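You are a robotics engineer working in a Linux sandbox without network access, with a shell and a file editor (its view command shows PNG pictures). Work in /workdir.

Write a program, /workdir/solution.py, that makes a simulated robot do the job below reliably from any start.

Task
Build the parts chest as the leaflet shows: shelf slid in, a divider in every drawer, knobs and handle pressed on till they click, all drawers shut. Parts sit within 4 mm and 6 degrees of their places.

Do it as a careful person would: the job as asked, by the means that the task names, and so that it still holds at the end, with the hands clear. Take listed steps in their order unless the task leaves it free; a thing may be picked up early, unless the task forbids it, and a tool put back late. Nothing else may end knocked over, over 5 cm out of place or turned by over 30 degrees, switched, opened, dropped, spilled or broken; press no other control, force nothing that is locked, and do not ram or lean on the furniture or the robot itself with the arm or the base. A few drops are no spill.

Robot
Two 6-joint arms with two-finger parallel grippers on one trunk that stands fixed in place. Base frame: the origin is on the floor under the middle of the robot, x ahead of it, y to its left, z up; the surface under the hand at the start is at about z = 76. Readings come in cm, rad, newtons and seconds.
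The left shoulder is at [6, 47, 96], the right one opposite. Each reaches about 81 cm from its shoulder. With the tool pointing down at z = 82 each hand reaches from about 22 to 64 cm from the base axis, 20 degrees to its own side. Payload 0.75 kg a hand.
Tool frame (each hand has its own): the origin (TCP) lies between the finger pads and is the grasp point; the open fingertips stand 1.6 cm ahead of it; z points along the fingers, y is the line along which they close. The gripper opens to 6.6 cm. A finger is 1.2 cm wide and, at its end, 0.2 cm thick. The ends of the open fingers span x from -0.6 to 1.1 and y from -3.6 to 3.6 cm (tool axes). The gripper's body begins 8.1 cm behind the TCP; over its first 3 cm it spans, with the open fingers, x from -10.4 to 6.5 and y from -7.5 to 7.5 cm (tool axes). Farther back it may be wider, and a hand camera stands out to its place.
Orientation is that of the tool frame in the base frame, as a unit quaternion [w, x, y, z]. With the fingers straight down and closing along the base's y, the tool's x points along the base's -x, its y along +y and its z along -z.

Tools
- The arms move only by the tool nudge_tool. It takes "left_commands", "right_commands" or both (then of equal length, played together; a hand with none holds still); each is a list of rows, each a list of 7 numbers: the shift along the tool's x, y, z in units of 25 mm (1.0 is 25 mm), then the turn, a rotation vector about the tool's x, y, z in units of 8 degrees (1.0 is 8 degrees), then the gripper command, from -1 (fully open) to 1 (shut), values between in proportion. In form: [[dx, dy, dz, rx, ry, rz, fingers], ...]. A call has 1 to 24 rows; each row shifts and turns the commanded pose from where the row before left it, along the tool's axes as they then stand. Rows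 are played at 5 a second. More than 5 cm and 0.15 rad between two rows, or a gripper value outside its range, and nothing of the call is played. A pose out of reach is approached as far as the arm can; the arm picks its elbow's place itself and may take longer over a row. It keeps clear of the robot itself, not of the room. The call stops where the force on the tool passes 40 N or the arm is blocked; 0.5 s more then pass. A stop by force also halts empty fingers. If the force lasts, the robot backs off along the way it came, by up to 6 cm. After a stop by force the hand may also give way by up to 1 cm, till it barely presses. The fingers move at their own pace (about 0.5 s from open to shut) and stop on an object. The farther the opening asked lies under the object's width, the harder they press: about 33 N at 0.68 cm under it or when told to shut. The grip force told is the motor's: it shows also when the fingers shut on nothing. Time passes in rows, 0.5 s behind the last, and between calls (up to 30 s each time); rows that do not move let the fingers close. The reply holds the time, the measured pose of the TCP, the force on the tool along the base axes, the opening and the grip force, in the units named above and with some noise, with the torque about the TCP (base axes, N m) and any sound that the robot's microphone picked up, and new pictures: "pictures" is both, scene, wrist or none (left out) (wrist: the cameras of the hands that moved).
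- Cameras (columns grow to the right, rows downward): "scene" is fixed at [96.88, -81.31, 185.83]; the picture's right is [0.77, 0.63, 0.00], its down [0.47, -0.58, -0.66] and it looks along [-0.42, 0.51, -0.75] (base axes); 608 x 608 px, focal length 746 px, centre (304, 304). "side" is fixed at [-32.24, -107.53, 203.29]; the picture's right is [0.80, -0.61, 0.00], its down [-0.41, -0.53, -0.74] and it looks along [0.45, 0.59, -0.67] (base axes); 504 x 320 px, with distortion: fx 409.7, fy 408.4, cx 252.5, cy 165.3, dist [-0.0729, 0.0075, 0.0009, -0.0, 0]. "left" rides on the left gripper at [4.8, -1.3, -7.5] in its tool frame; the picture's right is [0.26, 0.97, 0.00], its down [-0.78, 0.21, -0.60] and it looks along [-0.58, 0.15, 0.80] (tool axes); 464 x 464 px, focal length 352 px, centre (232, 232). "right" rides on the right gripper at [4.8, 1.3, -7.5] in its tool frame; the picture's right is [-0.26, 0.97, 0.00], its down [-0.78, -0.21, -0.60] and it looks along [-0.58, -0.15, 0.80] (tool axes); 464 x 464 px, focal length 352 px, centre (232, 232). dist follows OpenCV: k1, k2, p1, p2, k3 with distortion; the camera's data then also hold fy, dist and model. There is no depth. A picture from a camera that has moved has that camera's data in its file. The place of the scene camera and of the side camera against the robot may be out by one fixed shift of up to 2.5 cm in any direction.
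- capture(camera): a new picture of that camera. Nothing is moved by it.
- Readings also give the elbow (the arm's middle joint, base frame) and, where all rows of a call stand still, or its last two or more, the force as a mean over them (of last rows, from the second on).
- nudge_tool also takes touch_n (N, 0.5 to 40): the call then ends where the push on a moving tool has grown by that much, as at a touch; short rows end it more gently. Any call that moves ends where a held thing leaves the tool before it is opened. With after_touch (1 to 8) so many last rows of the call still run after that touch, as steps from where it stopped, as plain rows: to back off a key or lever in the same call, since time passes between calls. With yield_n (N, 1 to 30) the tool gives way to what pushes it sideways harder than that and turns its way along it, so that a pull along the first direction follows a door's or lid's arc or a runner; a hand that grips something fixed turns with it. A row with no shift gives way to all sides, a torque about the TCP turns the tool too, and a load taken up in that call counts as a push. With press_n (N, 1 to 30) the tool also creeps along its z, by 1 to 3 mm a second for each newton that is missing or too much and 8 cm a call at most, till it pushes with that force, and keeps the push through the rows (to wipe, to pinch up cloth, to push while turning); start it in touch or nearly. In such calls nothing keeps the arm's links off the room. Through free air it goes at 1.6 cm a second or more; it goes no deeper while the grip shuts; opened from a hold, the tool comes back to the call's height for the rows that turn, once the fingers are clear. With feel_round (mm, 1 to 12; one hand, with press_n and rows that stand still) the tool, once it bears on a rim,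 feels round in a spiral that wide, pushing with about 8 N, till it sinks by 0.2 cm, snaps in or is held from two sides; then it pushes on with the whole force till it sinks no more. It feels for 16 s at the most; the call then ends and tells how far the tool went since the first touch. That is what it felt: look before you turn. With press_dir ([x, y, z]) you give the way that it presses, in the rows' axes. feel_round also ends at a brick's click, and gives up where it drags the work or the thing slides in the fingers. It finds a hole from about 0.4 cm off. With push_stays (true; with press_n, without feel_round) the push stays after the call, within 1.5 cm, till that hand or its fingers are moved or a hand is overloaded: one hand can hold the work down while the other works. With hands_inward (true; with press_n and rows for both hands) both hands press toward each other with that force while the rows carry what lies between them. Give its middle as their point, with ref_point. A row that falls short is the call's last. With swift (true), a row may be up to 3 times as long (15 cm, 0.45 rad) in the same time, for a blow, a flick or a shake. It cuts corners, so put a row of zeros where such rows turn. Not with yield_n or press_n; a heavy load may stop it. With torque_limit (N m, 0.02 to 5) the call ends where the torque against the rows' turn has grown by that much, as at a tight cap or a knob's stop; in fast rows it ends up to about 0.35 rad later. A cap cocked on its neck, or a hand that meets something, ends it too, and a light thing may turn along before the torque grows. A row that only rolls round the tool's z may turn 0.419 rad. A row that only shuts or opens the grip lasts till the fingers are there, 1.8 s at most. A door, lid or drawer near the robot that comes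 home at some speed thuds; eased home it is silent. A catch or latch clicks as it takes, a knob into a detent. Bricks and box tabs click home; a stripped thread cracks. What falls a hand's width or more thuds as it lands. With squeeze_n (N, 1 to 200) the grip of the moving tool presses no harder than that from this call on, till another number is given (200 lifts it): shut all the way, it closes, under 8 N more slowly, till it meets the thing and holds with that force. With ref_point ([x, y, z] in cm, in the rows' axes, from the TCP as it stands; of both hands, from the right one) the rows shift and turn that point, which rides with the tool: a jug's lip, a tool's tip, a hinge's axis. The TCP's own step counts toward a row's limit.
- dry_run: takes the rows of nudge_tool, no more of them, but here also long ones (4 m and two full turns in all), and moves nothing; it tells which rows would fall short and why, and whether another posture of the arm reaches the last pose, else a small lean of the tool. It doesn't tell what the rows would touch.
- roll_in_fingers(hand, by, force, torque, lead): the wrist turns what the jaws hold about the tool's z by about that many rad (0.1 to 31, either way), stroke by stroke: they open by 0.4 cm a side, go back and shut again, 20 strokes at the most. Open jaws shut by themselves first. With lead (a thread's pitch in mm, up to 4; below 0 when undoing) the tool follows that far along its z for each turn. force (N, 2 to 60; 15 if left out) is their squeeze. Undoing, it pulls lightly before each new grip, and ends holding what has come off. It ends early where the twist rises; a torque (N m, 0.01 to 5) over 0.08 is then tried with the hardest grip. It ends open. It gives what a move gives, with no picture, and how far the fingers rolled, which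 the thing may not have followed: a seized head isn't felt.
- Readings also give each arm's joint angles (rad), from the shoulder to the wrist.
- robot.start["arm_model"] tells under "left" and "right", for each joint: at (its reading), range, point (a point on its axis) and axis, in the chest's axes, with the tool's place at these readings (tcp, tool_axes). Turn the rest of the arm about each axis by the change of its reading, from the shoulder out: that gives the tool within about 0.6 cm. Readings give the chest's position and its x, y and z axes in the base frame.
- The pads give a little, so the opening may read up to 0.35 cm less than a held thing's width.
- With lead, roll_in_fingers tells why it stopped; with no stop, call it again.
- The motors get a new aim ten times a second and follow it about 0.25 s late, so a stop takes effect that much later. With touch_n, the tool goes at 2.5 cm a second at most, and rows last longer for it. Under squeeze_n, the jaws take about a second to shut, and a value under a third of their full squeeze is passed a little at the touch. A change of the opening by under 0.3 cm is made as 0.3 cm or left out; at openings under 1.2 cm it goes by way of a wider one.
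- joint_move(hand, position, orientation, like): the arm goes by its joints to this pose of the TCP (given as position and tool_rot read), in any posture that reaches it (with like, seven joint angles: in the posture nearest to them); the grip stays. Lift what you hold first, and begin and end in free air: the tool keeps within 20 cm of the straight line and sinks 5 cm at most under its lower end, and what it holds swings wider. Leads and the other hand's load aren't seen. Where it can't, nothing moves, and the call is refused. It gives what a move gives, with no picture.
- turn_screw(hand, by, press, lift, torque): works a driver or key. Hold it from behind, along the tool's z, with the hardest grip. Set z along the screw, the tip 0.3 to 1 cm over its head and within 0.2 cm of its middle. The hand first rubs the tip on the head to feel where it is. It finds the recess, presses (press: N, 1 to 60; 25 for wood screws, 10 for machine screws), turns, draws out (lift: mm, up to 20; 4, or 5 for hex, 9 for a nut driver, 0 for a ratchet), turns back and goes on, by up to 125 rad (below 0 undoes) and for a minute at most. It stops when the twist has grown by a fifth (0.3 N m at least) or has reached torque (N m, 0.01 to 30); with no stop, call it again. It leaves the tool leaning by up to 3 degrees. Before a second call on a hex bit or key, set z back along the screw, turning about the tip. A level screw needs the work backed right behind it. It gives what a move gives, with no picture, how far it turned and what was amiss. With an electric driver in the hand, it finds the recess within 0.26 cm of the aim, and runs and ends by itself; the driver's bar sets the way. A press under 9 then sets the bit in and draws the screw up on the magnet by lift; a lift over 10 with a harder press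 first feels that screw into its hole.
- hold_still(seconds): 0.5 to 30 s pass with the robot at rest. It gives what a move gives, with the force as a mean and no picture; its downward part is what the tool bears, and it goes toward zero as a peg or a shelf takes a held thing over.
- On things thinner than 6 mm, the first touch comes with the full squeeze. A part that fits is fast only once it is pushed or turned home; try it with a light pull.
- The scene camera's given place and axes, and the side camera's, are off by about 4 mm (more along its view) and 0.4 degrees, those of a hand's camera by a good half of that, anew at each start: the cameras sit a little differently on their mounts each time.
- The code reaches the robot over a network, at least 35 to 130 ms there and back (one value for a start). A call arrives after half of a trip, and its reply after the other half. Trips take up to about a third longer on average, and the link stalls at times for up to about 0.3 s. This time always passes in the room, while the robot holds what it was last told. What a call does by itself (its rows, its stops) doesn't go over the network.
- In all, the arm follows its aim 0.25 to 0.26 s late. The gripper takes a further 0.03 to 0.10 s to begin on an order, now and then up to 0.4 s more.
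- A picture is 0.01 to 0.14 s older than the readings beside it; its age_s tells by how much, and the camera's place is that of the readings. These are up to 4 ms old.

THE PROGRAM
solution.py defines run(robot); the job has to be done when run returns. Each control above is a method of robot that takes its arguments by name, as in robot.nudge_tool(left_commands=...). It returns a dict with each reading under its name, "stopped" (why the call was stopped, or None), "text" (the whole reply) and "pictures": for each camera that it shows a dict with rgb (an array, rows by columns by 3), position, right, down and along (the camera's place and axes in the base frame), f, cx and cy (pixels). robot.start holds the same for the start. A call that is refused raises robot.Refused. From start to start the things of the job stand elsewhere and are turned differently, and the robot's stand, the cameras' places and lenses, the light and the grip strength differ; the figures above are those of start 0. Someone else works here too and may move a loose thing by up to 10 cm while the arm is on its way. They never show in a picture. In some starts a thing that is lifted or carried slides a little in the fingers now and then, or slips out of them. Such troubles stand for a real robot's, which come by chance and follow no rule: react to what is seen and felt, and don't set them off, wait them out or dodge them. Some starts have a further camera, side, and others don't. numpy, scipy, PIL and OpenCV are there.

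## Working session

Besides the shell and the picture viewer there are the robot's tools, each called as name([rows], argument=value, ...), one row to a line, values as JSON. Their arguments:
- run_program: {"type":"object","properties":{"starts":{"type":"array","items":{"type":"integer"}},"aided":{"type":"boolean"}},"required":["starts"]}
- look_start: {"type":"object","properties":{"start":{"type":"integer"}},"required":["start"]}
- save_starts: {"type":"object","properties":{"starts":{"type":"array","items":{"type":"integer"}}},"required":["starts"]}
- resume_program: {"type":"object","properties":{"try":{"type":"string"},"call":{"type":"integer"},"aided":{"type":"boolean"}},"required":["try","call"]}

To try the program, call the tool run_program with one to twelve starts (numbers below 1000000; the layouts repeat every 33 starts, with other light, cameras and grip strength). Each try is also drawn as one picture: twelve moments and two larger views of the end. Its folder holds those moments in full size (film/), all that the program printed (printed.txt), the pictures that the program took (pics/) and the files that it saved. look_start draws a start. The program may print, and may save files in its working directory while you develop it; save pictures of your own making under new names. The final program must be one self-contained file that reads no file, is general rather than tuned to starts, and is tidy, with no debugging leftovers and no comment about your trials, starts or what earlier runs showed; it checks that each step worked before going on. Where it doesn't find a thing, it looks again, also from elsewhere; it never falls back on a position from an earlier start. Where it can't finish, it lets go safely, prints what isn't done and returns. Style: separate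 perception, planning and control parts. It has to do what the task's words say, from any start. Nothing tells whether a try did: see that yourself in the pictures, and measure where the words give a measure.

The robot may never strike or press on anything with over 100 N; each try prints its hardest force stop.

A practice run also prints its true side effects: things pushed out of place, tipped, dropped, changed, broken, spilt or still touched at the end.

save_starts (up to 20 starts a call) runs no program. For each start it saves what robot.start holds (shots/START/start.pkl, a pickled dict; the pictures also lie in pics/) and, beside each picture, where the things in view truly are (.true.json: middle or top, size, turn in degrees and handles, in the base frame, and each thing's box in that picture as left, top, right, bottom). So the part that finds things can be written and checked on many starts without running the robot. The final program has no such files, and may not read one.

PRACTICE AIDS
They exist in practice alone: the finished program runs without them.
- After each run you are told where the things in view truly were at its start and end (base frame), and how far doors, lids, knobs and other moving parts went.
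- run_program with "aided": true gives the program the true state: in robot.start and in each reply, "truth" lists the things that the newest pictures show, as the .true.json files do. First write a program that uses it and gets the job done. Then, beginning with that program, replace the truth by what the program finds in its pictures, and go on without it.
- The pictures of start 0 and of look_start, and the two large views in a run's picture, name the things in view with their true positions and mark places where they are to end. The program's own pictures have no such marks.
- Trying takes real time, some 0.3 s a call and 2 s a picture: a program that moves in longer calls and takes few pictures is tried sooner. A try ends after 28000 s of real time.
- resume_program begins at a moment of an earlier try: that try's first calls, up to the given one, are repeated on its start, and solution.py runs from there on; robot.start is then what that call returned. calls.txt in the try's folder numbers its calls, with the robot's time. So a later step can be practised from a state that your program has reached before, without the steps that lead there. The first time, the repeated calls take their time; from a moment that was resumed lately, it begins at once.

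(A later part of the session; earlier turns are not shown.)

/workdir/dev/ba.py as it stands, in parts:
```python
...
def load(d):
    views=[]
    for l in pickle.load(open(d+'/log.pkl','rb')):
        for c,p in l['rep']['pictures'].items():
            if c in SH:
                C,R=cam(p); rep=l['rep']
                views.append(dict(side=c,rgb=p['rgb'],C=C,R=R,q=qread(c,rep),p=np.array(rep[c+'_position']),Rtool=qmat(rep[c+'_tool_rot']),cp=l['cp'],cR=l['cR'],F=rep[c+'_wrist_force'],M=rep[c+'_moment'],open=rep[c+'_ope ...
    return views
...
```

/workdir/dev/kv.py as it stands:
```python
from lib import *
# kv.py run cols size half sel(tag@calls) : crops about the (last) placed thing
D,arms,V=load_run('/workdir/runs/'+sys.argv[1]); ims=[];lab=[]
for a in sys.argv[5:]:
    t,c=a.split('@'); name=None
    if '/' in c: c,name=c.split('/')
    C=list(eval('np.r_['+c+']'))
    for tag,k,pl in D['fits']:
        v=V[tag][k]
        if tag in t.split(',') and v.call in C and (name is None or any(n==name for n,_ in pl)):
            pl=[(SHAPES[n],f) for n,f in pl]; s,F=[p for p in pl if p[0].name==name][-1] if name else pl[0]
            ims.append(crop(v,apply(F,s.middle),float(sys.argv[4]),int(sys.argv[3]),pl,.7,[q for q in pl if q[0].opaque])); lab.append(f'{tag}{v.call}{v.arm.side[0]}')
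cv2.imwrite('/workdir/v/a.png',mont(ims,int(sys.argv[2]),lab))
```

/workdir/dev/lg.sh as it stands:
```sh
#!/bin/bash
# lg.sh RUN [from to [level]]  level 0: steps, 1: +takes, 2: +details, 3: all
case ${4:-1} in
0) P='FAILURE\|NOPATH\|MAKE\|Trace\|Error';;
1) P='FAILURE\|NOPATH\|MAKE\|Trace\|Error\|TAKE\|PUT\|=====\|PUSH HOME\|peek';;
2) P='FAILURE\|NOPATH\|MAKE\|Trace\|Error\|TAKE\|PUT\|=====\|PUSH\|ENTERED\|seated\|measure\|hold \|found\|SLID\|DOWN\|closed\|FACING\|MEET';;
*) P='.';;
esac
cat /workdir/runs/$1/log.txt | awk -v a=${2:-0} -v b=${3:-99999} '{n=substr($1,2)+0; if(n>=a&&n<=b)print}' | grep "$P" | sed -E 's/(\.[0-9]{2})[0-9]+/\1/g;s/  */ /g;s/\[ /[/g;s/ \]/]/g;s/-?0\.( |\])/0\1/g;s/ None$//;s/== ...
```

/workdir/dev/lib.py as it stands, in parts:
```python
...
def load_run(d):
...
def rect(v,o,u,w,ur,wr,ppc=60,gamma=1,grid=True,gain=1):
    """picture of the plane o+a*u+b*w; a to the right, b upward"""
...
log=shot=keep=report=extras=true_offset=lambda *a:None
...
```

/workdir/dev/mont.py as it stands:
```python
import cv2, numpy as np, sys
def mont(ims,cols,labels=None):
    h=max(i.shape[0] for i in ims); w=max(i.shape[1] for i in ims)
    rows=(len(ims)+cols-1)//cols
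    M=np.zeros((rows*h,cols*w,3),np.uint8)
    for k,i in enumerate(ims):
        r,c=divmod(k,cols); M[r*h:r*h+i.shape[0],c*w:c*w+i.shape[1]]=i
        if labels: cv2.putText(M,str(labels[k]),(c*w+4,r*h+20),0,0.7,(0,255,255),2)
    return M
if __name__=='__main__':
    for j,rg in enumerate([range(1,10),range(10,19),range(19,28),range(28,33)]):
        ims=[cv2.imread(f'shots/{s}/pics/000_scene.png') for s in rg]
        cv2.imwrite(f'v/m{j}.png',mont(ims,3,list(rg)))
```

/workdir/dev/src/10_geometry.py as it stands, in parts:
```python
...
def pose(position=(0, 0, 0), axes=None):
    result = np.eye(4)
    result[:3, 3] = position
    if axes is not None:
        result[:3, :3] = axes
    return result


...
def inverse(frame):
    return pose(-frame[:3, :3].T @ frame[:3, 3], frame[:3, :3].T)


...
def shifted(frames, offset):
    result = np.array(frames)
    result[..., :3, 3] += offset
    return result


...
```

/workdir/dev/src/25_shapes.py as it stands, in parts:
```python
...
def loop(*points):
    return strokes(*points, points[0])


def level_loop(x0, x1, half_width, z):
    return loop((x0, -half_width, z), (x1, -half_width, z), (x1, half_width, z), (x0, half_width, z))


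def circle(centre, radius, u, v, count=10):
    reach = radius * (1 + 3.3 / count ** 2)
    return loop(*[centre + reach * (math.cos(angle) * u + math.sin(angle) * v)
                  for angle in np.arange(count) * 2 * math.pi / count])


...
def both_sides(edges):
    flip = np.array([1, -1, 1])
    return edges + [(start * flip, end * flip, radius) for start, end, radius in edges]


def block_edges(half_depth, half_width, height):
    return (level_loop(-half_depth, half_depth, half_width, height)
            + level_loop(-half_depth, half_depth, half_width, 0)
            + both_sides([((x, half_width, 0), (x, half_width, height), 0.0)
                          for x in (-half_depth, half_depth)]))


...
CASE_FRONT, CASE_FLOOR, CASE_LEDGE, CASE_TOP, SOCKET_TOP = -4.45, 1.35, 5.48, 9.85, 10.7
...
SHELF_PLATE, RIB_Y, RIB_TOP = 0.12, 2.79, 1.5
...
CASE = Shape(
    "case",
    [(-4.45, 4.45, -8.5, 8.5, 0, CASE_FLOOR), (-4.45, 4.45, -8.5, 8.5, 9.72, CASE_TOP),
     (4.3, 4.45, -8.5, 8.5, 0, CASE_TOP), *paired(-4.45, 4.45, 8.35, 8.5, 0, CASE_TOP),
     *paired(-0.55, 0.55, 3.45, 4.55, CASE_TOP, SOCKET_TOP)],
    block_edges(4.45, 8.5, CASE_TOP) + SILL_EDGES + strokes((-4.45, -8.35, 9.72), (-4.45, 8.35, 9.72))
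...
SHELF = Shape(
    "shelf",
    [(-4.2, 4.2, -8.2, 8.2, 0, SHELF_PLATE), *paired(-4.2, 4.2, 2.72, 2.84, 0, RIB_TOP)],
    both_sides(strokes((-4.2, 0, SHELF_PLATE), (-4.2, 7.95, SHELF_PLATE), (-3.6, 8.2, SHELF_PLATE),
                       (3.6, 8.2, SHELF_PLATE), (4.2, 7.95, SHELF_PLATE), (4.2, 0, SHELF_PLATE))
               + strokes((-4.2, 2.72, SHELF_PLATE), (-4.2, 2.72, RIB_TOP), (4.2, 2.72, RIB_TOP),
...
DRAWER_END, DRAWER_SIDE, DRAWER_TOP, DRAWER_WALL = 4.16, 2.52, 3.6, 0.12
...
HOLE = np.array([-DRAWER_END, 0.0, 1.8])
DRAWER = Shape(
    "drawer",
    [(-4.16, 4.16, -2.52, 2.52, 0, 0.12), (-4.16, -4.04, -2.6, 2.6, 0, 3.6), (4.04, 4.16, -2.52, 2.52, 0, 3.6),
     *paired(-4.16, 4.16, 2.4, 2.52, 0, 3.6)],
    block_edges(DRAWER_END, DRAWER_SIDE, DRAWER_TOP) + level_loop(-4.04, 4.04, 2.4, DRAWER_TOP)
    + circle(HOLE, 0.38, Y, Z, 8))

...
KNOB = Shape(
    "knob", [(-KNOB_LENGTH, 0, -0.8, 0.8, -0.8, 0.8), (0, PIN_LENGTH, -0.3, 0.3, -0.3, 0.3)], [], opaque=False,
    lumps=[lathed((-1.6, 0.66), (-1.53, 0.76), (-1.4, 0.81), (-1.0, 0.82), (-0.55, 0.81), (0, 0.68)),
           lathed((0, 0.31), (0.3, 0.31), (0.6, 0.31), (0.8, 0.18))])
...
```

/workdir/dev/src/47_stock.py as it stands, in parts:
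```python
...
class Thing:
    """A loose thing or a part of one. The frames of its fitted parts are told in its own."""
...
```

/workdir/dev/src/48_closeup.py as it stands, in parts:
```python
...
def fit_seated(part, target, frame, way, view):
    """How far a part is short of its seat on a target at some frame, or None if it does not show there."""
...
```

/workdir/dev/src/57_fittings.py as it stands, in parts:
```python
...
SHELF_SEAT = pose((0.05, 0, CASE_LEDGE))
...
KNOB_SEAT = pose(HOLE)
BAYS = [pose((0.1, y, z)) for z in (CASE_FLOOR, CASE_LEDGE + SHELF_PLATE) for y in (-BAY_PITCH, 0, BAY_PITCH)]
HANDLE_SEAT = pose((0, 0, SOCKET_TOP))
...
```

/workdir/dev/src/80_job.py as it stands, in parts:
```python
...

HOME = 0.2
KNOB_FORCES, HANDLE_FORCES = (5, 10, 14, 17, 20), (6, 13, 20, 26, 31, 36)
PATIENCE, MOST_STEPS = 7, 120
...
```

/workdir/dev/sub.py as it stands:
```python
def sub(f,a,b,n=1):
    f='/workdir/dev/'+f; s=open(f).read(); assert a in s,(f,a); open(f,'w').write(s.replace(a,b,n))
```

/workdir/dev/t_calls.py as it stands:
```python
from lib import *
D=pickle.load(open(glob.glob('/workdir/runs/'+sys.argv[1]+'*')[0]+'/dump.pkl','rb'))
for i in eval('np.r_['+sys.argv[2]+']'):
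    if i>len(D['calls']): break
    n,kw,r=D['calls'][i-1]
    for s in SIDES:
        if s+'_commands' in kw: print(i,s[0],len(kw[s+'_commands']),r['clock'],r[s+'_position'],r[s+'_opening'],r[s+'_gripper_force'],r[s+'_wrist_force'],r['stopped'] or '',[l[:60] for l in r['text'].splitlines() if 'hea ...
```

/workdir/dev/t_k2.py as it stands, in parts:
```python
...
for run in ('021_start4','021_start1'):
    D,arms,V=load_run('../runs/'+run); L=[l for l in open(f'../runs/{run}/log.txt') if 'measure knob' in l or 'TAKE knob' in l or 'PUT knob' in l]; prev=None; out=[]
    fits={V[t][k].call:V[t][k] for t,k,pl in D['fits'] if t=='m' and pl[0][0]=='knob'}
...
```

View /workdir/v/a.png

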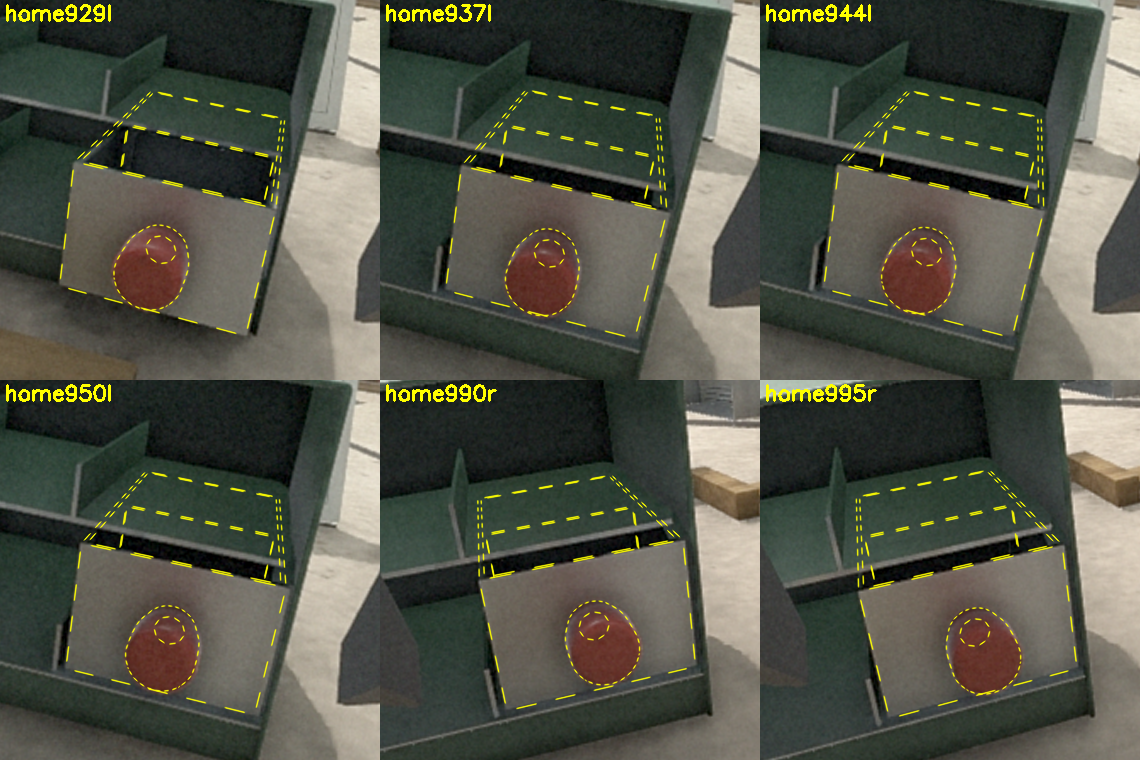

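```bash
cd /workdir/dev; cat lib.py | head -80; cat src/40*
```

```text
import os
os.environ.setdefault('OPENBLAS_NUM_THREADS','1')
import glob,pickle,time,sys,json
for _f in sorted(glob.glob('/workdir/dev/src/*.py')): exec(compile(open(_f).read(),_f,'exec'))
from mont import mont
np.set_printoptions(precision=2,suppress=True,linewidth=200)
def start_of(s): return pickle.load(open(f'/workdir/shots/{s%33}/start.pkl','rb'))
def log_views(d,arms):
    V=[]
    for l in pickle.load(open(d+'/log.pkl','rb')):
        c=l['side']; rep=l['rep']
        if c in rep['pictures']: V.append(View(rep['pictures'][c],arms[c],arms[c].motor_angles(rep),rep[c+'_opening']))
    return V
class Lazy(View):
    def __init__(s,d,e,arms):
        s.d,s.at,s.call=d,e['at'],e['call']; s.focal=e['f']; s.centre=np.array([231.5,231.5]); s.arm,s.motors,s.opening=arms[e['side']],e['motors'],e['opening']; s.update()
    def rgb(s):
        f=open(s.d+'/shots.bin','rb'); f.seek(s.at[0]); return cv2.imdecode(np.frombuffer(f.read(s.at[1]),np.uint8),1)
def load_run(d):
    D=pickle.load(open(d+'/dump.pkl','rb')); s=int(d.rstrip('/').split('start')[-1])
    arms={k:Arm(k,start_of(s)) for k in SIDES}
    for k in arms: arms[k].set_calibration(D['cal'][k])
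    V={}
    for tag,L in D['saved'].items():
        V[tag]=[]
        for e in L:
            if 'at' in e:
                V[tag].append(Lazy(d,e,arms)); continue
            rgb=cv2.imdecode(e['png'],1); pic=dict(rgb=rgb,f=e['f'],cx=rgb.shape[1]/2,cy=rgb.shape[0]/2)
            if e['side']: v=View(pic,arms[e['side']],e['motors'],e['opening'])
            else:
                C=e['camera']; v=View(dict(pic,right=C[:3,0],down=C[:3,1],along=C[:3,2],position=C[:3,3]))
            v.call=e['call']; V[tag].append(v)
    for k,a in arms.items():
        if 'white' in D: a.bench_colour=D['white'][k]
        elif 'tour' in V: a.bench_colour=bench_colour([v for v in V['tour'] if v.arm is a])
    return D,arms,V
def bgr(v,scale=1,gamma=1):
    im=(255*(v.rgb[...,::-1]/255.)**gamma).astype(np.uint8)
    return cv2.resize(im,None,fx=scale,fy=scale,interpolation=cv2.INTER_CUBIC) if scale!=1 else im.copy()
def flip(im): return cv2.rotate(im,cv2.ROTATE_180)
def rect(v,o,u,w,ur,wr,ppc=60,gamma=1,grid=True,gain=1):
    """picture of the plane o+a*u+b*w; a to the right, b upward"""
    o,u,w=map(lambda a:np.array(a,float),(o,u,w))
    a=np.arange(ur[0],ur[1],1/ppc); b=np.arange(wr[1],wr[0],-1/ppc)
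    P=o+a[None,:,None]*u+b[:,None,None]*w
    px,_=v.project(P)
    im=cv2.remap(np.clip(bgr(v,1,gamma)*float(gain),0,255).astype(np.uint8),px[...,0].astype(np.float32),px[...,1].astype(np.float32),cv2.INTER_CUBIC)
    if grid:
        for x in np.arange(np.ceil(ur[0]),ur[1]):
            for y in np.arange(np.ceil(wr[0]),wr[1]):
                c=(int(round((x-ur[0])*ppc)),int(round((wr[1]-y)*ppc)))
                cv2.drawMarker(im,c,(255,255,0) if x and y else (0,0,255),cv2.MARKER_CROSS,7,1)
    return im
def draw(v,placed,scale=2,gamma=.8,im=None,mask=False,others=()):
    im=bgr(v,scale,gamma) if im is None else im
    if mask:
        for c in cv2.findContours(cv2.resize(v.clear,None,fx=scale,fy=scale,interpolation=0),cv2.RETR_LIST,cv2.CHAIN_APPROX_SIMPLE)[0]: cv2.polylines(im,[c],True,(255,0,255),1)
    for sh,F in placed:
        P,S=seen_pieces(sh,F,v,Solids([(sh,F)]*sh.opaque+list(others)))
        for a,b in zip(v.project(P-S*.3)[0],v.project(P+S*.3)[0]):
            cv2.line(im,tuple(((a+.5)*scale*16-8).astype(int).tolist()),tuple(((b+.5)*scale*16-8).astype(int).tolist()),(0,255,255),1,cv2.LINE_AA,4)
    return im
def desc(F): return np.r_[F[:3,3],yaw_of(F)/DEG,np.degrees(np.arccos(np.clip(F[2,2],-1,1)))]
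def crop(v,p,half=8,size=280,placed=(),gamma=.9,others=()):
    """crop around 3D point p, about +-half cm"""
    c,d=v.project(np.array(p,float)); r=half*v.focal/d; k=size/(2*r)
    M=np.array([[k,0,size/2-k*c[0]],[0,k,size/2-k*c[1]]])
    im=cv2.warpAffine(bgr(v,1,gamma),M,(size,size),flags=cv2.INTER_CUBIC)
    for sh,F in placed:
        P,S=seen_pieces(sh,F,v,Solids([(sh,F)]*sh.opaque+list(others)))
        for a,b in zip(v.project(P-S*.25)[0],v.project(P+S*.25)[0]):
            cv2.line(im,tuple(((a*k+M[:,2])*16).astype(int).tolist()),tuple(((b*k+M[:,2])*16).astype(int).tolist()),(0,255,255),1,cv2.LINE_AA,4)
    return flip(im)
SHAPES={s.name:s for s in list(globals().values()) if isinstance(s,Shape)}
def things_of(d): return [(SHAPES[n],F) for n,F in pickle.load(open(d+'/things.pkl','rb'))]
def yaw_of(frame): return math.atan2(frame[1, 0], frame[0, 0])
def wrap(angle): return (angle + math.pi) % (2 * math.pi) - math.pi
def dd(A,B):
# ---------------------------------------------------------------------------
# Perception: fitting a shape's edges to pictures
# ---------------------------------------------------------------------------

PROFILE = np.arange(-40, 41)
RANDOM = np.random.default_rng(0)


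class Solids:
    """The boxes of several placed shapes, for rays and distances."""

    def __init__(self, placed):
        placed = list(placed)
        self.centres = np.reshape([point for shape, frame in placed for point in apply(frame, shape.centres)], (-1, 3))
        self.halves = np.reshape([half for shape, _ in placed for half in shape.halves], (-1, 3))
        self.axes = np.reshape([frame[:3, :3] for shape, frame in placed for _ in shape.halves], (-1, 3, 3))

    def local(self, points, chosen=slice(None)):
        return (points[None] - self.centres[chosen, None]) @ self.axes[chosen]

    def hide(self, eye, points, slack=0.04):
        """Which points lie behind a box as seen from the eye."""
        start = self.local(eye[None])
        ways = self.local(points) - start + 1e-9
        halves = np.maximum(self.halves - slack, 0.02)[:, None]
        first, second = (-halves - start) / ways, (halves - start) / ways
        enter, leave = np.minimum(first, second).max(2), np.maximum(first, second).min(2)
        return np.any((enter < leave) & (enter < 0.995) & (leave > 0), axis=0)


def lump_outlines(lumps, view):
    """Places and spans of the outlines of round bodies; the nearer ones hide the farther."""
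    points, spans, hulls = [], [], []
    for lump in sorted(lumps, key=lambda cloud: np.linalg.norm(cloud.mean(0) - view.camera[:3, 3])):
        pixels = view.project(lump)[0].astype(np.float32)
        order = cv2.convexHull(pixels, returnPoints=False).ravel()
        for first, second in zip(order, np.roll(order, 1)):
            middle = tuple(map(float, (pixels[first] + pixels[second]) / 2))
            if all(cv2.pointPolygonTest(hull, middle, True) < -1 for hull in hulls):
                points.append((lump[first] + lump[second]) / 2)
                spans.append(lump[second] - lump[first])
        hulls.append(pixels[order])
    return np.array(points), np.array(spans)


def seen_pieces(shape, frame, view, solids):
    """Places and spans of the pieces of a shape's edges that a picture can show."""
    eye = view.camera[:3, 3]
    points, spans = apply(frame, shape.points), shape.spans @ frame[:3, :3].T
    across = cross(spans, points - eye)
    points = points + across * (shape.radii / (np.linalg.norm(across, axis=1) + 1e-9))[:, None]
    if shape.lumps:
        outline = lump_outlines([apply(frame, lump) for lump in shape.lumps], view)
        points, spans = np.vstack([points, outline[0]]), np.vstack([spans, outline[1]])
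    seen = view.shows(points) | view.shows_in_hand(points)
    seen[seen] = ~solids.hide(eye, points[seen])
    return points[seen], spans[seen]


def edge_profiles(shape, frame, views, others, ways):
    """For each piece of edge: how edge-like the picture is across it, and how the ways of moving shift it.

    Shifts are in steps of the profile, which are a pixel or less apart for small ways.
    """
    solids = Solids(list(others) + [(shape, frame)] * shape.opaque)
    strengths, slopes, steps = [np.zeros((0, len(PROFILE)))], [np.zeros((0, len(ways)))], [np.zeros(0)]
    for view in views:
        points, spans = seen_pieces(shape, frame, view, solids)
        pixels = view.project(points)[0]
        along = view.project(points + spans / 2)[0] - view.project(points - spans / 2)[0]
        lengths = np.linalg.norm(along, axis=1)
        long = lengths > 1.5
        if not long.any():
            continue
        points, pixels, along = points[long], pixels[long], along[long]
        normals = along[:, ::-1] * (1, -1) / lengths[long, None]
        moves = ways[:, None, :3] + cross(ways[:, None, 3:], (points - frame[:3, 3])[None])
        slope = 100 * np.sum((view.project(points + moves / 100)[0] - pixels) * normals, axis=2).T
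        step = np.maximum(0.4, np.linalg.norm(slope, axis=1) * 2.5 / PROFILE[-1])
        samples = (pixels[:, None, None] + (normals * step[:, None])[:, None, None] * PROFILE[:, None]
                   + along[:, None, None] * np.linspace(-0.4, 0.4, 5)[:, None, None]).astype(np.float32)
        samples = samples.reshape(-1, len(PROFILE), 2)
        tones = cv2.remap(view.tones, samples, None, cv2.INTER_LINEAR, borderMode=cv2.BORDER_REPLICATE)
        change = np.gradient(tones.reshape(len(points), 5, -1, 3).mean(1), axis=1)
        contrast = np.linalg.norm(change, axis=2) / np.minimum(step, 1.0)[:, None]
        clear = cv2.remap(view.clear, samples, None, cv2.INTER_NEAREST).reshape(len(points), 5, -1).min(1)
        clear[~view.shows(points)] = 1
        strengths.append(np.where(clear > 0, contrast / (contrast + 0.06), 0.3))
        slopes.append(slope / step[:, None])
        steps.append(step)
    return np.vstack(strengths).astype(np.float32), np.vstack(slopes), np.concatenate(steps)


def sample_profiles(strengths, shifts):
    """Each profile's strength at a number of shifts."""
    rows = np.broadcast_to(np.arange(len(strengths), dtype=np.float32)[:, None], shifts.shape)
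    return cv2.remap(strengths, (shifts + PROFILE[-1]).astype(np.float32), np.ascontiguousarray(rows),
                     cv2.INTER_LINEAR, borderMode=cv2.BORDER_REPLICATE)


def best_move(strengths, slopes, count):
    """The mix of the ways of moving that lays the pieces on the strongest edges, by an annealed search."""
    size = slopes.shape[1]
    curvature = slopes.T @ slopes / len(slopes)
    guesses = np.vstack([np.zeros(size), RANDOM.normal(size=(3 * count, size))])
    for blur in (4.0, 2.8, 2.0, 1.4, 1.0, 0.7, 0.4, 0.2, 0.1):
        smooth = cv2.GaussianBlur(strengths, (0, 1), max(blur / 2, 0.5))
        scores = sample_profiles(smooth, slopes @ guesses.T).sum(0) - 0.15 * np.sum(guesses ** 2, axis=1)
        best = guesses[np.argsort(-scores)[:count // 16]]
        stride = np.linalg.cholesky(np.linalg.inv(curvature * size / blur ** 2 + np.eye(size) * 16 / blur))
        guesses = np.vstack([best, np.repeat(best, 15, axis=0) + RANDOM.normal(size=(15 * len(best), size)) @ stride.T])
    return best.mean(0)


def fit_edges(shape, frame, views, ways, others=(), rounds=(1.0, 0.25), count=320):
    """Lays a shape onto its edges in the pictures.

    ways are the twists, one standard deviation long, by which it may be off. Returns the pose,
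    the share of the visible pieces that found an edge, and the number of those pieces.
    """
    ways = np.array(ways, float)
    for scale in rounds:
        strengths, slopes, _ = edge_profiles(shape, frame, views, others, ways * scale)
        if len(slopes) < 6:
            return frame, 0.0, 0
        frame = nudged(frame, best_move(strengths, slopes, count) @ ways * scale)
    return (frame, *edge_support(shape, frame, views, others))


def found_edges(strengths):
    """For each profile, how clearly it has an edge in its middle, from 0 to 1."""
    here = strengths[:, PROFILE[-1] - 2:PROFILE[-1] + 3].max(1)
    return np.clip((here - np.median(strengths, axis=1)) / 0.25, 0, 1)


def edge_support(shape, frame, views, others=()):
    strengths = edge_profiles(shape, frame, views, others, np.zeros((1, 6)))[0]
    return (float(found_edges(strengths).mean()), len(strengths)) if len(strengths) else (0.0, 0)


def fit_widely(shape, frame, views, ways, others=()):
    """Like fit_edges, but a poor fit is tried again from farther off."""
    fit = fit_edges(shape, frame, views, ways, others)
    if fit[1] < 0.8 and fit[2] >= 12:
        wide = fit_edges(shape, frame, views, ways, others, (2.2, 0.6, 0.2), 640)
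        if wide[1] > fit[1] + 0.1 and wide[2] > 0.6 * fit[2]:
            return wide
    return fit


def fit_together(sightings):
    """The one mix of ways that best explains several sightings (shape, frame, view, others, ways).

    Each sighting tells how the same ways show in it. Also returns the support and the count of each.
    """
    measured, qualities = [], []
    for shape, frame, view, others, ways in sightings:
        fitted, support, count = fit_widely(shape, frame, [view], np.linalg.qr(ways, mode="r"), others)
        log("  sighting", shape.name, view.arm.side, dd(frame, fitted), round(support, 2), count)
        shot("s", view, [(shape, fitted)])
        qualities.append((support, count))
        if support > 0.5:
            strengths, slopes, steps = edge_profiles(shape, fitted, [view], others, np.eye(6) / 1000)
            rows = slopes * (1000 / 1.5 * steps * found_edges(strengths))[:, None]
            measured.append((rows @ ways.T, rows @ difference(frame, fitted)))
    mix, trust = np.zeros(len(sightings[0][4])), np.ones(len(measured))
    for _ in range(6):
        mix = np.linalg.solve(np.eye(len(mix)) + sum(t * rows.T @ rows for t, (rows, _) in zip(trust, measured)),
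                              0 * mix + sum(t * rows.T @ seen for t, (rows, seen) in zip(trust, measured)))
        trust = [1 / (1 + np.sum((rows @ mix - seen) ** 2) / 10) for rows, seen in measured]
    log("  trust", np.round(trust, 2), round(mix @ mix, 1))
    return mix, qualities


def ways_about(ways, start, end):
    """Twists about one frame's origin, told about another's."""
    ways = np.array(ways, float)
    return np.c_[ways[:, :3] + cross(ways[:, 3:], end[:3, 3] - start[:3, 3]), ways[:, 3:]]


def free_ways(shift, turn):
    return np.diag([shift] * 3 + [turn] * 3)


def level_ways(shift, turn):
    return [np.r_[X * shift, 0, 0, 0], np.r_[Y * shift, 0, 0, 0], np.r_[0, 0, 0, Z * turn]]


def tilting_ways(lift, tilt):
    return [np.r_[Z * lift, 0, 0, 0], np.r_[0, 0, 0, X * tilt], np.r_[0, 0, 0, Y * tilt]]


def held_ways(tool, frame, slide, swivel, wobble=1.0 * DEG):
    """A thing between the pads may slide along them and swivel on them, but hardly move otherwise."""
    x, y, z = tool[:3, :3].T
    lever = frame[:3, 3] - apply(tool, Z * 0.8)
    return ([np.r_[shift, 0, 0, 0] for shift in (x * slide, y * 0.04, z * slide)]
            + [np.r_[cross(turn, lever), turn] for turn in (x * wobble, y * swivel, z * wobble)])
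```

```bash
cd /workdir/dev; cat > t_plate.py <<'E'
from lib import *
D,arms,V=load_run('/workdir/runs/022_start4'); ims=[]
for tag,k,pl in D['fits']:
    v=V[tag][k]
    if tag=='m' and v.call in (944,995) and pl[0][0]=='case':
        F=pl[0][1]@pose((0.1-4.16,-5.58-0.1,1.35+1.8))
        ims.append(rect(v,F[:3,3],-F[:3,1],F[:3,2],(-3.6,3.6),(-3.4,3.0),ppc=75,gamma=.7))
cv2.imwrite('/workdir/v/a.png',mont(ims,2))
E
python3 t_plate.py; python3 -c "
import json;d=json.load(open('/workdir/shots/4/pics/000_scene.true.json'));d=d['things'] if isinstance(d,dict) else d
seen=set()
for t in d:
    if t['name'] not in seen: seen.add(t['name']);print(t['name'],t.get('size'))"
```

```text
chest case [17.0, 8.9, 10.7]
ribbed shelf [16.4, 8.4, 1.5]
small steel drawer [5.2, 3.6, 8.4]
drawer divider [0.2, 4.7, 3.2]
red knob [1.7, 1.7, 2.4]
```

View /workdir/v/a.png

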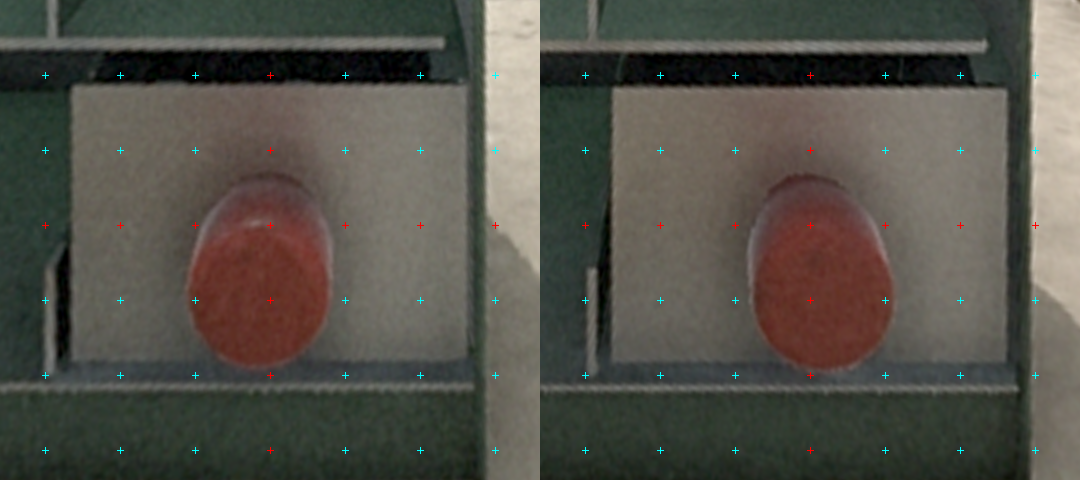

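```bash
cd /workdir/dev; python3 - <<'E'
from sub import sub
sub('src/25_shapes.py','''    block_edges(DRAWER_END, DRAWER_SIDE, DRAWER_TOP) + level_loop(-4.04, 4.04, 2.4, DRAWER_TOP)
    + circle(HOLE, 0.38, Y, Z, 8))''','''    [edge for x, y in ((-DRAWER_END, 2.6), (DRAWER_END, DRAWER_SIDE))
     for edge in loop((x, -y, 0), (x, y, 0), (x, y, DRAWER_TOP), (x, -y, DRAWER_TOP))]
    + both_sides([((-4.04, DRAWER_SIDE, z), (DRAWER_END, DRAWER_SIDE, z), 0.0) for z in (0, DRAWER_TOP)])
    + level_loop(-4.04, 4.04, 2.4, DRAWER_TOP) + circle(HOLE, 0.38, Y, Z, 8))''')
E
cat > t_seat.py <<'E'
from lib import *
import re
for run in sys.argv[1:]:
    D,arms,V=load_run('/workdir/runs/'+run); last=None; out=[]
    T={int(l[1:l.index(']')]):l[l.rindex('['):].strip() for l in open('/workdir/runs/'+run+'/log.txt') if 'seated drawer' in l}
    for tag,k,pl in D['fits']:
        v=V[tag][k]
        if tag=='m': last=pl
        if tag=='home' and pl[0][0]=='drawer' and len(out)<6:
            case=Thing(CASE); F=last[0][1]; case.frame=F
            sh=Thing(SHELF); sh.frame=sh.seat=SHELF_SEAT; sh.home=True
            d=Thing(DRAWER); d.seat=BAYS[0]; d.frame=shifted(BAYS[0],X*min(0,(inverse(F)@pl[0][1])[0,3]+.3))
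            kn=Thing(KNOB); kn.frame=kn.seat=KNOB_SEAT; kn.home=True; d.fitted=[kn]
            case.fitted=[sh,d]
            L=[]; log=lambda *a:L.append(a); true_offset=lambda *a:None
            s=fit_seated(d,case,F,X,v); out.append(1); print(run,v.call,L[-1][2][:3],L[-1][3],T.get(v.call))
E
python3 t_seat.py 022_start4 022_start27 022_start1 022_start10 022_start15
```

```text
Traceback (most recent call last):
  File "/workdir/dev/t_seat.py", line 16, in <module>
    s=fit_seated(d,case,F,X,v); out.append(1); print(run,v.call,L[-1][2][:3],L[-1][3],T.get(v.call))
                                                                ~^^^^
IndexError: list index out of range
```

```bash
cd /workdir/dev; sed -n 80,120p lib.py; sed -i 's/L=\[\]; log=lambda \*a:L.append(a); true_offset=lambda \*a:None/L=[]; import lib; lib.log=lambda *a:L.append(a); lib.true_offset=lambda *a:None/' t_seat.py; python3 t_seat.py 022_start4 022_start27 022_start1 022_start10 022_start15
```

```text
def dd(A,B):
    d=difference(np.eye(4),inverse(A)@B); return np.r_[d[:3],d[3:]/DEG].round(2)
log=shot=keep=report=extras=true_offset=lambda *a:None
def where():
    import traceback
    return '>'.join(f.name for f in traceback.extract_tb(sys.exc_info()[2])[1:])
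022_start4 929 [-2.65  0.05  0.15] 0.88 [-2.5  -0.02  0.1 ]
022_start4 937 [-0.16 -0.07  0.11] 0.84 [-0.1  -0.12  0.1 ]
022_start4 944 [-0.18 -0.08  0.13] 0.84 [-0.   -0.12  0.1 ]
022_start4 950 [-0.19 -0.06  0.14] 0.84 [-0.1  -0.12  0.1 ]
022_start4 958 [-0.2  -0.06  0.11] 0.85 [-0.1  -0.12  0.1 ]
022_start4 990 [-0.25 -0.01  0.13] 0.88 [ 0.   -0.12  0.1 ]
022_start27 1230 [-2.6  0.   0.1] 0.88 [-2.37 -0.02  0.1 ]
022_start27 1239 [-0.18 -0.04  0.11] 0.89 [-0.14 -0.1   0.1 ]
022_start27 1248 [-0.18 -0.05  0.1 ] 0.9 [-0.   -0.14  0.1 ]
022_start27 1255 [-0.16 -0.04  0.08] 0.9 [-0.   -0.14  0.1 ]
022_start27 1261 [-0.15 -0.06  0.07] 0.88 [-0.15 -0.06  0.1 ]
022_start27 1295 [-0.2  -0.03  0.1 ] 0.88 [-0.01 -0.1   0.1 ]
022_start1 968 [-2.58 -0.01  0.12] 0.93 [-2.4  -0.01  0.1 ]
022_start1 976 [-0.24 -0.01  0.11] 0.9 [-0.09 -0.03  0.1 ]
022_start1 982 [-0.25 -0.    0.11] 0.9 [-0.01  0.03  0.1 ]
022_start1 989 [-0.24 -0.03  0.12] 0.9 [0.02 0.   0.1 ]
022_start1 996 [-0.21 -0.02  0.1 ] 0.91 [-0.08 -0.    0.1 ]
022_start1 1028 [-0.21 -0.02  0.11] 0.91 [-0.05 -0.04  0.1 ]
022_start10 1433 [-2.55 -0.01  0.17] 0.91 [-2.43  0.04  0.1 ]
022_start10 1439 [-0.19 -0.07  0.14] 0.87 [-0.13 -0.08  0.1 ]
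022_start10 1444 [-0.17 -0.06  0.13] 0.89 [-0.01 -0.07  0.1 ]
022_start10 1449 [-0.15 -0.07  0.12] 0.9 [-0.02 -0.15  0.1 ]
022_start10 1454 [-0.19 -0.08  0.15] 0.89 [-0.09 -0.1   0.1 ]
022_start10 1487 [-0.17 -0.09  0.13] 0.88 [-0.05 -0.06  0.1 ]
022_start15 1093 [-2.61  0.03  0.13] 0.91 [-2.58  0.    0.1 ]
022_start15 1099 [-0.16  0.03  0.12] 0.85 [-0.04  0.07  0.1 ]
022_start15 1104 [-0.17  0.01  0.14] 0.86 [-0.1   0.03  0.1 ]
022_start15 1109 [-0.17  0.03  0.13] 0.86 [-0.06 -0.01  0.1 ]
022_start15 1115 [-0.14  0.02  0.13] 0.86 [-0.03 -0.01  0.1 ]
022_start15 1145 [-0.19  0.02  0.15] 0.87 [-0.13  0.03  0.1 ]
```

```bash
cd /workdir/dev; python3 - <<'E'
from sub import sub
sub('src/57_fittings.py','BAYS = [pose((0.1, y, z)) for z in (CASE_FLOOR, CASE_LEDGE + SHELF_PLATE) for','BAYS = [pose((0, y, z + 0.06)) for z in (CASE_FLOOR, CASE_LEDGE + SHELF_PLATE) for')
sub('src/80_job.py','HOME = 0.2\n','HOME = 0.25\n')
E
W=150 ./lg.sh 022_start11 400 900 2
```

```text
405 closed 5.1
406 hold drawer [-0.04 0.02 -0.06 -0.14 0.95 -0.37] 0.96 73 1
406 PUT drawer [46.25 8. 76. -60 0]
407 hold drawer [0.02 0.01 0.04 0.01 -0.71 0.19] 0.93 73 1
411 measure drawer [46.31 8.01 75.96 -60.02 0.23] [-0.01 0.02 -0.04 0.01 0.23 -0.06] 0.94 73
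411 TAKE divider right [0 0 2.1] -90 30 0.0 [53.02 -28.86 76.8 92.82 0]
413 measure divider [53.17 -28.78 76.76 92.52 0.21] [0.08 -0.15 -0.04 0.01 0.2 -0.31] 0.99 30
416 measure divider [53.09 -28.76 76.74 92. 0.2] [0.03 0.07 -0.06 0.01 0.2 -0.52] 0.88 30
418 closed 0.09
419 hold divider [0.03 -0.06 0 -0.44 -0.47 0.26] 0.93 19 1
422 FACING [8.1 6.5]
439 ENTERED 1.21 of 1.3 [0 0.04]
440 DOWN [0.12 0.08 0.15]
443 measure drawer [46.37 8.19 75.73 -59.05 0.08] [-0.01 0.09 -0.26 0.03 0.04 0.62] 0.9 58
443 seated divider [-0.08 0.02 -0.05 0 0 -0.95] 0.93 18 [-0.08 -0.01 0.08]
443 = fitting a knob cpu29 w412
443 TAKE knob right [-0.95 0 -0.41] 0 22 0.0 [54.46 -50.11 76.8 34.8 0]
445 measure knob [54.36 -50.06 76.83 35.13 0.01] [-0.06 0.1 0.03 0 -0.01 0.33] 0.97 38
449 measure knob [54.35 -50.07 76.85 33.92 0.01] [-0.01 -0.01 0.05 0.01 0.01 -1.2] 1.0 36
452 closed 1.53
453 hold knob [-0.03 -0.01 0.1 -0.05 0.47 -0.59] 1.0 31 1
453 MEET [45.25 0 82.5 120 22.5] [0 0 0 -45. 0 0]
454 TAKE drawer left [2.6 0 1.4] 180 42 0.0 [44.35 54.07 76. 119. 0]
455 measure drawer [44.66 53.93 76.11 119.44 0.29] [-0.27 -0.2 0.11 0.28 0.07 0.44] 0.89 88
459 measure drawer [45.56 53.45 76.3 121.6 0.33] [-0.86 -0.55 0.3 -0.18 -0.28 2.16] 0.62 85
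460 FAILURE the drawer has moved fit_knob>take>close_on cpu31 w427
462 PUT knob [56.25 -50 76.8 60 0]
464 hold knob [-0.06 0.02 0.06 0.08 -0.76 -0.04] 0.97 31 1
468 measure knob [56.33 -49.6 76.82 61.73 0.01] [0.14 0.03 0.02 0.01 0.01 1.35] 1.0 36
489 found rest [66.05 -39.25 76. 10 0]
491 = fitting a knob cpu33 w476
491 TAKE knob right [-0.95 0 -0.41] 0 22 0.0 [56.43 -49.63 76.8 62.29 0]
492 measure knob [56.28 -49.6 76.82 63.19 0.01] [-0.04 0.15 0.02 -0.01 0.01 0.9] 0.98 38
497 measure knob [56.3 -49.62 76.84 61.9 0.03] [-0.02 -0.02 0.04 0.01 0.02 -1.29] 1.0 36
503 closed 1.53
504 hold knob [-0.05 0 0.09 0.02 0.33 -0.36] 0.97 32 1
504 MEET [45.25 0 82.5 120 22.5] [0 0 0 -45. 0 0]
505 TAKE drawer left [2.6 0 1.4] 180 42 0.0 [54.19 31.95 76. 89.84 0]
506 measure drawer [54.29 31.88 75.98 89.73 0.2] [-0.07 -0.1 -0.02 0.16 -0.12 -0.12] 0.96 88
511 measure drawer [54.94 31.78 75.98 90.47 0.26] [-0.1 -0.65 -0.02 -0.1 -0.24 0.74] 0.56 89
511 FAILURE the drawer is not where it was fit_knob>take>close_on>measure cpu34 w493
514 PUT knob [58.25 -50 76.8 30 0]
516 hold knob [-0.05 0 0.02 0.06 1.02 -0.29] 0.97 31 1
520 measure knob [58.42 -49.61 76.82 29.8 0.01] [0.14 -0.01 0.02 0 0 -0.34] 1.0 37
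541 found drawer [54.1 31.82 76. 91.23 0] [-0.06 0.19 0 0 0 1.5]
543 = fitting a knob cpu36 w540
543 TAKE knob right [-0.95 0 -0.41] 0 22 0.0 [47.28 -37.87 76.8 -99.94 0]
544 measure knob [47.18 -37.94 76.78 -100.79 0.03] [0.08 -0.09 -0.02 0 0.03 -0.85] 1.0 38
547 measure knob [47.16 -37.89 76.82 -101.64 0.04] [-0.05 -0.02 0.02 0 0.04 -0.85] 1.0 36
551 closed 1.53
552 hold knob [-0.01 -0.02 0.09 0.1 -0.05 -0.96] 0.97 31 1
552 MEET [45.25 0 82.5 120 22.5] [0 0 0 -45. 0 0]
554 TAKE drawer left [2.6 0 1.4] 180 42 0.0 [46.1 30.14 76. 90.27 0]
555 measure drawer [46.22 29.88 75.92 90.05 0.26] [-0.26 -0.12 -0.08 0.12 -0.23 -0.22] 0.94 91
560 measure drawer [46.96 29.84 76.12 91.16 0.07] [-0.04 -0.73 0.12 -0.07 -0.02 1.11] 0.57 89
560 FAILURE the drawer is not where it was fit_knob>take>close_on>measure cpu38 w556
563 PUT knob [46.25 -48. 76.8 60 0]
565 hold knob [-0.08 0.01 0.03 0.09 0.19 -0.38] 1.0 30 1
569 measure knob [46.21 -47.42 76.71 60.02 0.01] [0.16 0.3 -0.09 -0.01 0 -0.66] 1.0 38
590 found drawer [46.33 30.15 76. 85.58 0] [0.27 -0.11 0 0 0 -4.47]
592 = fitting a knob cpu40 w599
592 TAKE knob right [-0.95 0 -0.41] 0 22 0.0 [46.19 -47.48 76.8 62.38 0]
593 measure knob [46.11 -47.44 76.83 64.33 0.01] [0 0.09 0.03 0 0.01 1.95] 0.99 40
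596 measure knob [46.1 -47.48 76.84 62.36 0.02] [-0.04 -0.01 0.04 -0.02 0.01 -1.97] 1.0 36
600 closed 1.53
601 hold knob [-0.09 0 0.1 0.06 -0.92 -0.5] 0.97 33 1
601 MEET [45.25 0 82.5 120 22.5] [0 0 0 -45. 0 0]
602 TAKE drawer left [2.6 0 1.4] 180 42 0.0 [44.28 53.49 76. 124.62 0]
603 measure drawer [44.54 53.4 76. 124.84 0.12] [-0.22 -0.16 0 -0.01 -0.12 0.22] 0.92 89
608 measure drawer [45.53 52.94 76.11 124.71 0.12] [-0.94 -0.55 0.11 -0.06 -0.11 -0.12] 0.66 88
609 FAILURE the drawer has moved fit_knob>take>close_on cpu41 w614
611 PUT knob [46.25 -48. 76.8 60 0]
613 hold knob [-0.01 0 0 0.05 1.28 -0.41] 0.96 30 1
617 measure knob [46.48 -47.63 76.81 60.36 0.01] [0.12 -0.01 0.01 0 -0.01 -0.06] 1.0 37
640 = fitting a knob cpu43 w661
640 TAKE knob right [-0.95 0 -0.41] 0 22 0.0 [46.5 -47.64 76.8 62.65 0]
641 measure knob [46.45 -47.59 76.83 63.31 0.01] [0.02 0.07 0.03 0 0.01 0.66] 0.99 38
645 measure knob [46.46 -47.62 76.85 61.43 0.01] [-0.02 -0.02 0.05 0 0.01 -1.88] 1.0 36
649 closed 1.53
650 hold knob [-0.02 0.01 0.16 0.05 -0.36 -0.33] 0.97 32 1
650 MEET [45.25 0 82.5 120 22.5] [0 0 0 -45. 0 0]
651 TAKE drawer left [2.6 0 1.4] 180 42 0.0 [54.11 31.78 76. 91.22 0]
652 measure drawer [54.22 31.61 75.95 91.23 0.22] [-0.17 -0.11 -0.05 0.14 -0.17 0.01] 0.96 88
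657 measure drawer [54.95 31.27 76.09 91.43 0.22] [-0.35 -0.72 0.09 -0.19 0.11 0.19] 0.53 89
657 FAILURE the drawer is not where it was fit_knob>take>close_on>measure cpu45 w678
660 PUT knob [46.25 -48. 76.8 60 0]
662 hold knob [0.24 -0.03 0.01 -0.07 -0.11 -1.14] 0.97 30 1
666 measure knob [46.39 -47.51 76.81 59.99 0.01] [0.07 0.01 0.01 -0.01 0.01 -0.33] 1.0 37
687 found drawer [54.07 31.73 76. 92.82 0] [0.13 0.15 0 0 0 1.59]
689 = fitting a knob cpu47 w727
689 TAKE knob right [-0.84 0 -0.28] 0 40 0.0 [58.51 -49.63 76.8 29.66 0]
690 measure knob [58.31 -49.62 76.88 30.54 0.01] [-0.17 0.11 0.08 -0.01 -0.01 0.88] 1.0 32
695 measure knob [58.28 -49.64 76.9 30.85 0.01] [-0.04 0 0.1 0 -0.01 0.31] 1.0 32
697 closed 1.53
698 hold knob [-0.09 0.03 0.27 0.14 -2.52 0.45] 1.0 28 1
698 MEET [48.25 0 82.5 105. 0] [0 0 0 -30 0 0]
699 TAKE drawer left [2.6 0 1.4] 180 42 0.0 [44.66 53.96 76. 118.83 0]
700 measure drawer [44.9 53.81 75.98 118.95 0.16] [-0.25 -0.14 -0.02 0.08 -0.13 0.12] 0.94 86
705 measure drawer [45.42 54.62 76.02 112.41 0.24] [0.46 -0.85 0.02 -0.21 -0.1 -6.54] 0.91 91
711 closed 0.09
711 FAILURE the fingers missed the drawer fit_knob>take>close_on cpu49 w746
714 PUT knob [58.25 -52. 76.8 -60 0]
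717 hold knob [-0.02 0 -0.02 0.01 0.49 0.06] 1.0 28 1
721 measure knob [58.18 -52.23 76.81 -61.83 0.01] [0.25 -0.36 0.01 0 0.01 -2.07] 1.0 32
749 = fitting a knob cpu53 w797
749 TAKE knob right [-1.1 0 -0.6] 0 0 0.0 [46.43 -47.49 76.8 63.44 0]
750 measure knob [46.36 -47.48 76.77 63.52 0.01] [-0.02 0.06 -0.03 -0.01 0 0.08] 0.97 38
754 measure knob [46.4 -47.49 76.82 62.89 0.01] [0.01 -0.04 0.02 0.01 0 -0.63] 0.99 36
758 closed 1.53
759 hold knob [0.1 -0.02 0.05 0.04 -1.21 -0.96] 0.94 41 1
759 PUT knob [42.25 -48. 76.8 90 0]
760 hold knob [-0.04 0.01 0.11 0.09 -3.38 -0.45] 0.96 40 1
764 measure knob [42.3 -48.06 76.77 91.65 0.01] [-0.06 -0.05 -0.03 0 -0.01 1.65] 0.95 38
764 TAKE knob right [-0.95 0 -0.41] 0 22 0.0 [42.3 -48.06 76.8 91.65 0]
765 measure knob [42.32 -48.05 76.82 88.64 0.02] [0.01 -0.03 0.02 0 0.02 -3.01] 1.0 38
767 measure knob [42.29 -48.04 76.82 88.48 0.02] [0.01 0.03 0.02 0 0.02 -0.16] 1.0 37
769 closed 1.53
770 hold knob [-0.04 -0.02 0.11 -0.01 0.38 -1.] 0.97 32 1
770 MEET [45.25 0 82.5 60 22.5] [0 0 0 45. 0 0]
771 TAKE drawer left [2.3 0 1.4] 0 -20 0.0 [52.32 19.99 76. 60.21 0]
772 measure drawer [52.35 19.91 76.06 59.81 0.08] [-0.06 -0.07 0.06 0.08 0.03 -0.4] 0.72 80
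777 measure drawer [52.37 19.91 76.02 59.95 0.06] [0.02 -0.02 0.02 -0.04 0.04 0.14] 0.71 79
784 closed 5.1
785 hold drawer [-0.01 0.02 0 -0.49 0.14 -0.03] 0.64 78 6
786 hold drawer [0.11 -0.03 -0.1 -0.08 -3.23 -0.09] 0.62 78 6
802 ENTERED 0.55 of 0.6 [0.05 -0.03]
803 PUSH 5 [42.35 -4.46 84.51] [-2.5 -5.3 -0.1] []
804 PUSH 10 [42.34 -4.45 84.5] [-7.6 -11.8 -0.8] []
805 PUSH 14 [42.33 -4.43 84.47] [-12.6 -16.4 -1.9] ['heard: snap']
806 PUSH 0 [42.19 -4.27 84.42] [-2.7 -2. 0.8] []
809 PUT drawer [44.25 42. 76. -60 0]
811 hold drawer [-0.01 0.03 -0.04 0.38 0.26 0.13] 0.46 108 6
815 measure drawer [44.17 42. 76.1 -59.56 0.15] [0.04 0 0.1 0.01 0.15 0.02] 0.82 69
815 = fitting a knob cpu57 w848
815 TAKE knob right [-0.95 0 -0.41] 0 22 0.0 [58.36 -52.19 76.8 -59.81 0]
817 measure knob [58.15 -52.19 76.83 -62.33 0.02] [-0.1 -0.18 0.03 0 -0.02 -2.52] 1.0 38
820 measure knob [58.16 -52.17 76.85 -61.65 0.03] [-0.02 0.02 0.05 -0.01 0.03 0.68] 1.0 36
824 closed 1.53
825 hold knob [-0.12 0.02 0.09 0.09 -0.21 0.11] 1.0 30 1
825 MEET [45.25 0 82.5 120 22.5] [0 0 0 -45. 0 0]
827 TAKE drawer left [2.6 0 1.4] 180 42 0.0 [54.08 31.68 76. 92.97 0]
828 measure drawer [54.24 31.49 75.97 93.09 0.25] [-0.2 -0.15 -0.03 0.25 -0.03 0.13] 0.94 89
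833 measure drawer [54.9 31.11 76.08 94.95 0.14] [-0.42 -0.64 0.08 -0.08 -0.11 1.85] 0.62 89
833 FAILURE the drawer is not where it was fit_knob>take>close_on>measure cpu58 w864
836 PUT knob [58.25 -52. 76.8 30 0]
838 hold knob [-0.04 0 0 0.03 1.06 -0.03] 0.97 29 1
842 measure knob [58.57 -51.54 76.82 30.67 0.01] [0.13 -0.02 0.02 0.01 0 0.25] 1.0 38
863 found drawer [54.03 31.57 76. 93.95 0] [0.08 0.2 0 0 0 0.86]
870 = fitting a knob cpu62 w911
870 TAKE knob right [-0.95 0 -0.41] 0 22 0.0 [58.66 -51.56 76.8 33.25 0]
871 measure knob [58.55 -51.51 76.81 33.32 0.01] [-0.07 0.1 0.01 -0.01 0 0.07] 0.9 37
875 measure knob [58.54 -51.56 76.83 31.73 0.03] [-0.04 -0.03 0.03 0 0.03 -1.6] 1.0 36
879 closed 1.53
880 hold knob [0 0.01 0.14 0.17 -0.53 0.36] 1.0 32 1
880 MEET [45.25 0 82.5 120 22.5] [0 0 0 -45. 0 0]
881 TAKE drawer left [2.6 0 1.4] 180 42 0.0 [54.03 31.53 76. 93.99 0]
882 measure drawer [54.18 31.41 75.99 93.98 0.29] [-0.13 -0.14 -0.01 0.23 -0.17 0] 0.93 90
887 measure drawer [54.82 31.14 76.07 93.72 0.09] [-0.32 -0.62 0.07 -0.09 0 -0.26] 0.6 89
887 FAILURE the drawer is not where it was fit_knob>take>close_on>measure cpu63 w923
890 PUT knob [58.25 -52. 76.8 30 0]
892 hold knob [-0.05 0 0.02 0.06 0.86 -0.4] 0.97 30 1
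896 measure knob [58.49 -51.63 76.84 28.32 0.01] [0.12 -0.05 0.04 0 -0.01 -2.11] 1.0 37
```

```bash
cd /workdir/dev; python3 kv.py 022_start11 4 300 8 m@455,459,506,511,555,560,700,705; python3 t_calls.py 022_start11 505:513; W=150 ./lg.sh 022_start11 505 512 3
```

```text
505 r 14 880.8 [47.85, -18.31, 86.66] 1.53 33.1 [-6.1, -3.2, 0.8]  
506 l 20 885.5 [52.96, 35.56, 80.81] 6.18 0.2 [-2.9, -0.4, 3.3]  
507 l 2 886.6 [53.76, 35.5, 80.57] 6.21 0.1 [-6.1, 2.1, 5.7]  
508 l 1 887.4 [53.81, 35.46, 80.5] 6.21 1.1 [5.4, 1.9, 6.2]  
509 l 1 888.2 [53.78, 35.44, 80.5] 6.21 1.4 [8.9, 1.5, 6.3]  
510 l 1 889.1 [53.67, 35.45, 80.51] 6.21 1.3 [9.3, 1.8, 8.2]  
511 l 1 889.9 [53.65, 35.44, 80.51] 6.21 0.8 [8.3, 1.3, 8.4]  
512 r 2 891.0 [48.05, -18.29, 86.42] 1.53 33.4 [1.3, -0.3, 2.8]  
505 TAKE drawer left [2.6 0 1.4] 180 42 0.0 [54.19 31.95 76. 89.84 0]
506 measure drawer [54.29 31.88 75.98 89.73 0.2] [-0.07 -0.1 -0.02 0.16 -0.12 -0.12] 0.96 88
511 measure drawer [54.94 31.78 75.98 90.47 0.26] [-0.1 -0.65 -0.02 -0.1 -0.24 0.74] 0.56 89
511 FAILURE the drawer is not where it was fit_knob>take>close_on>measure cpu34 w493
```

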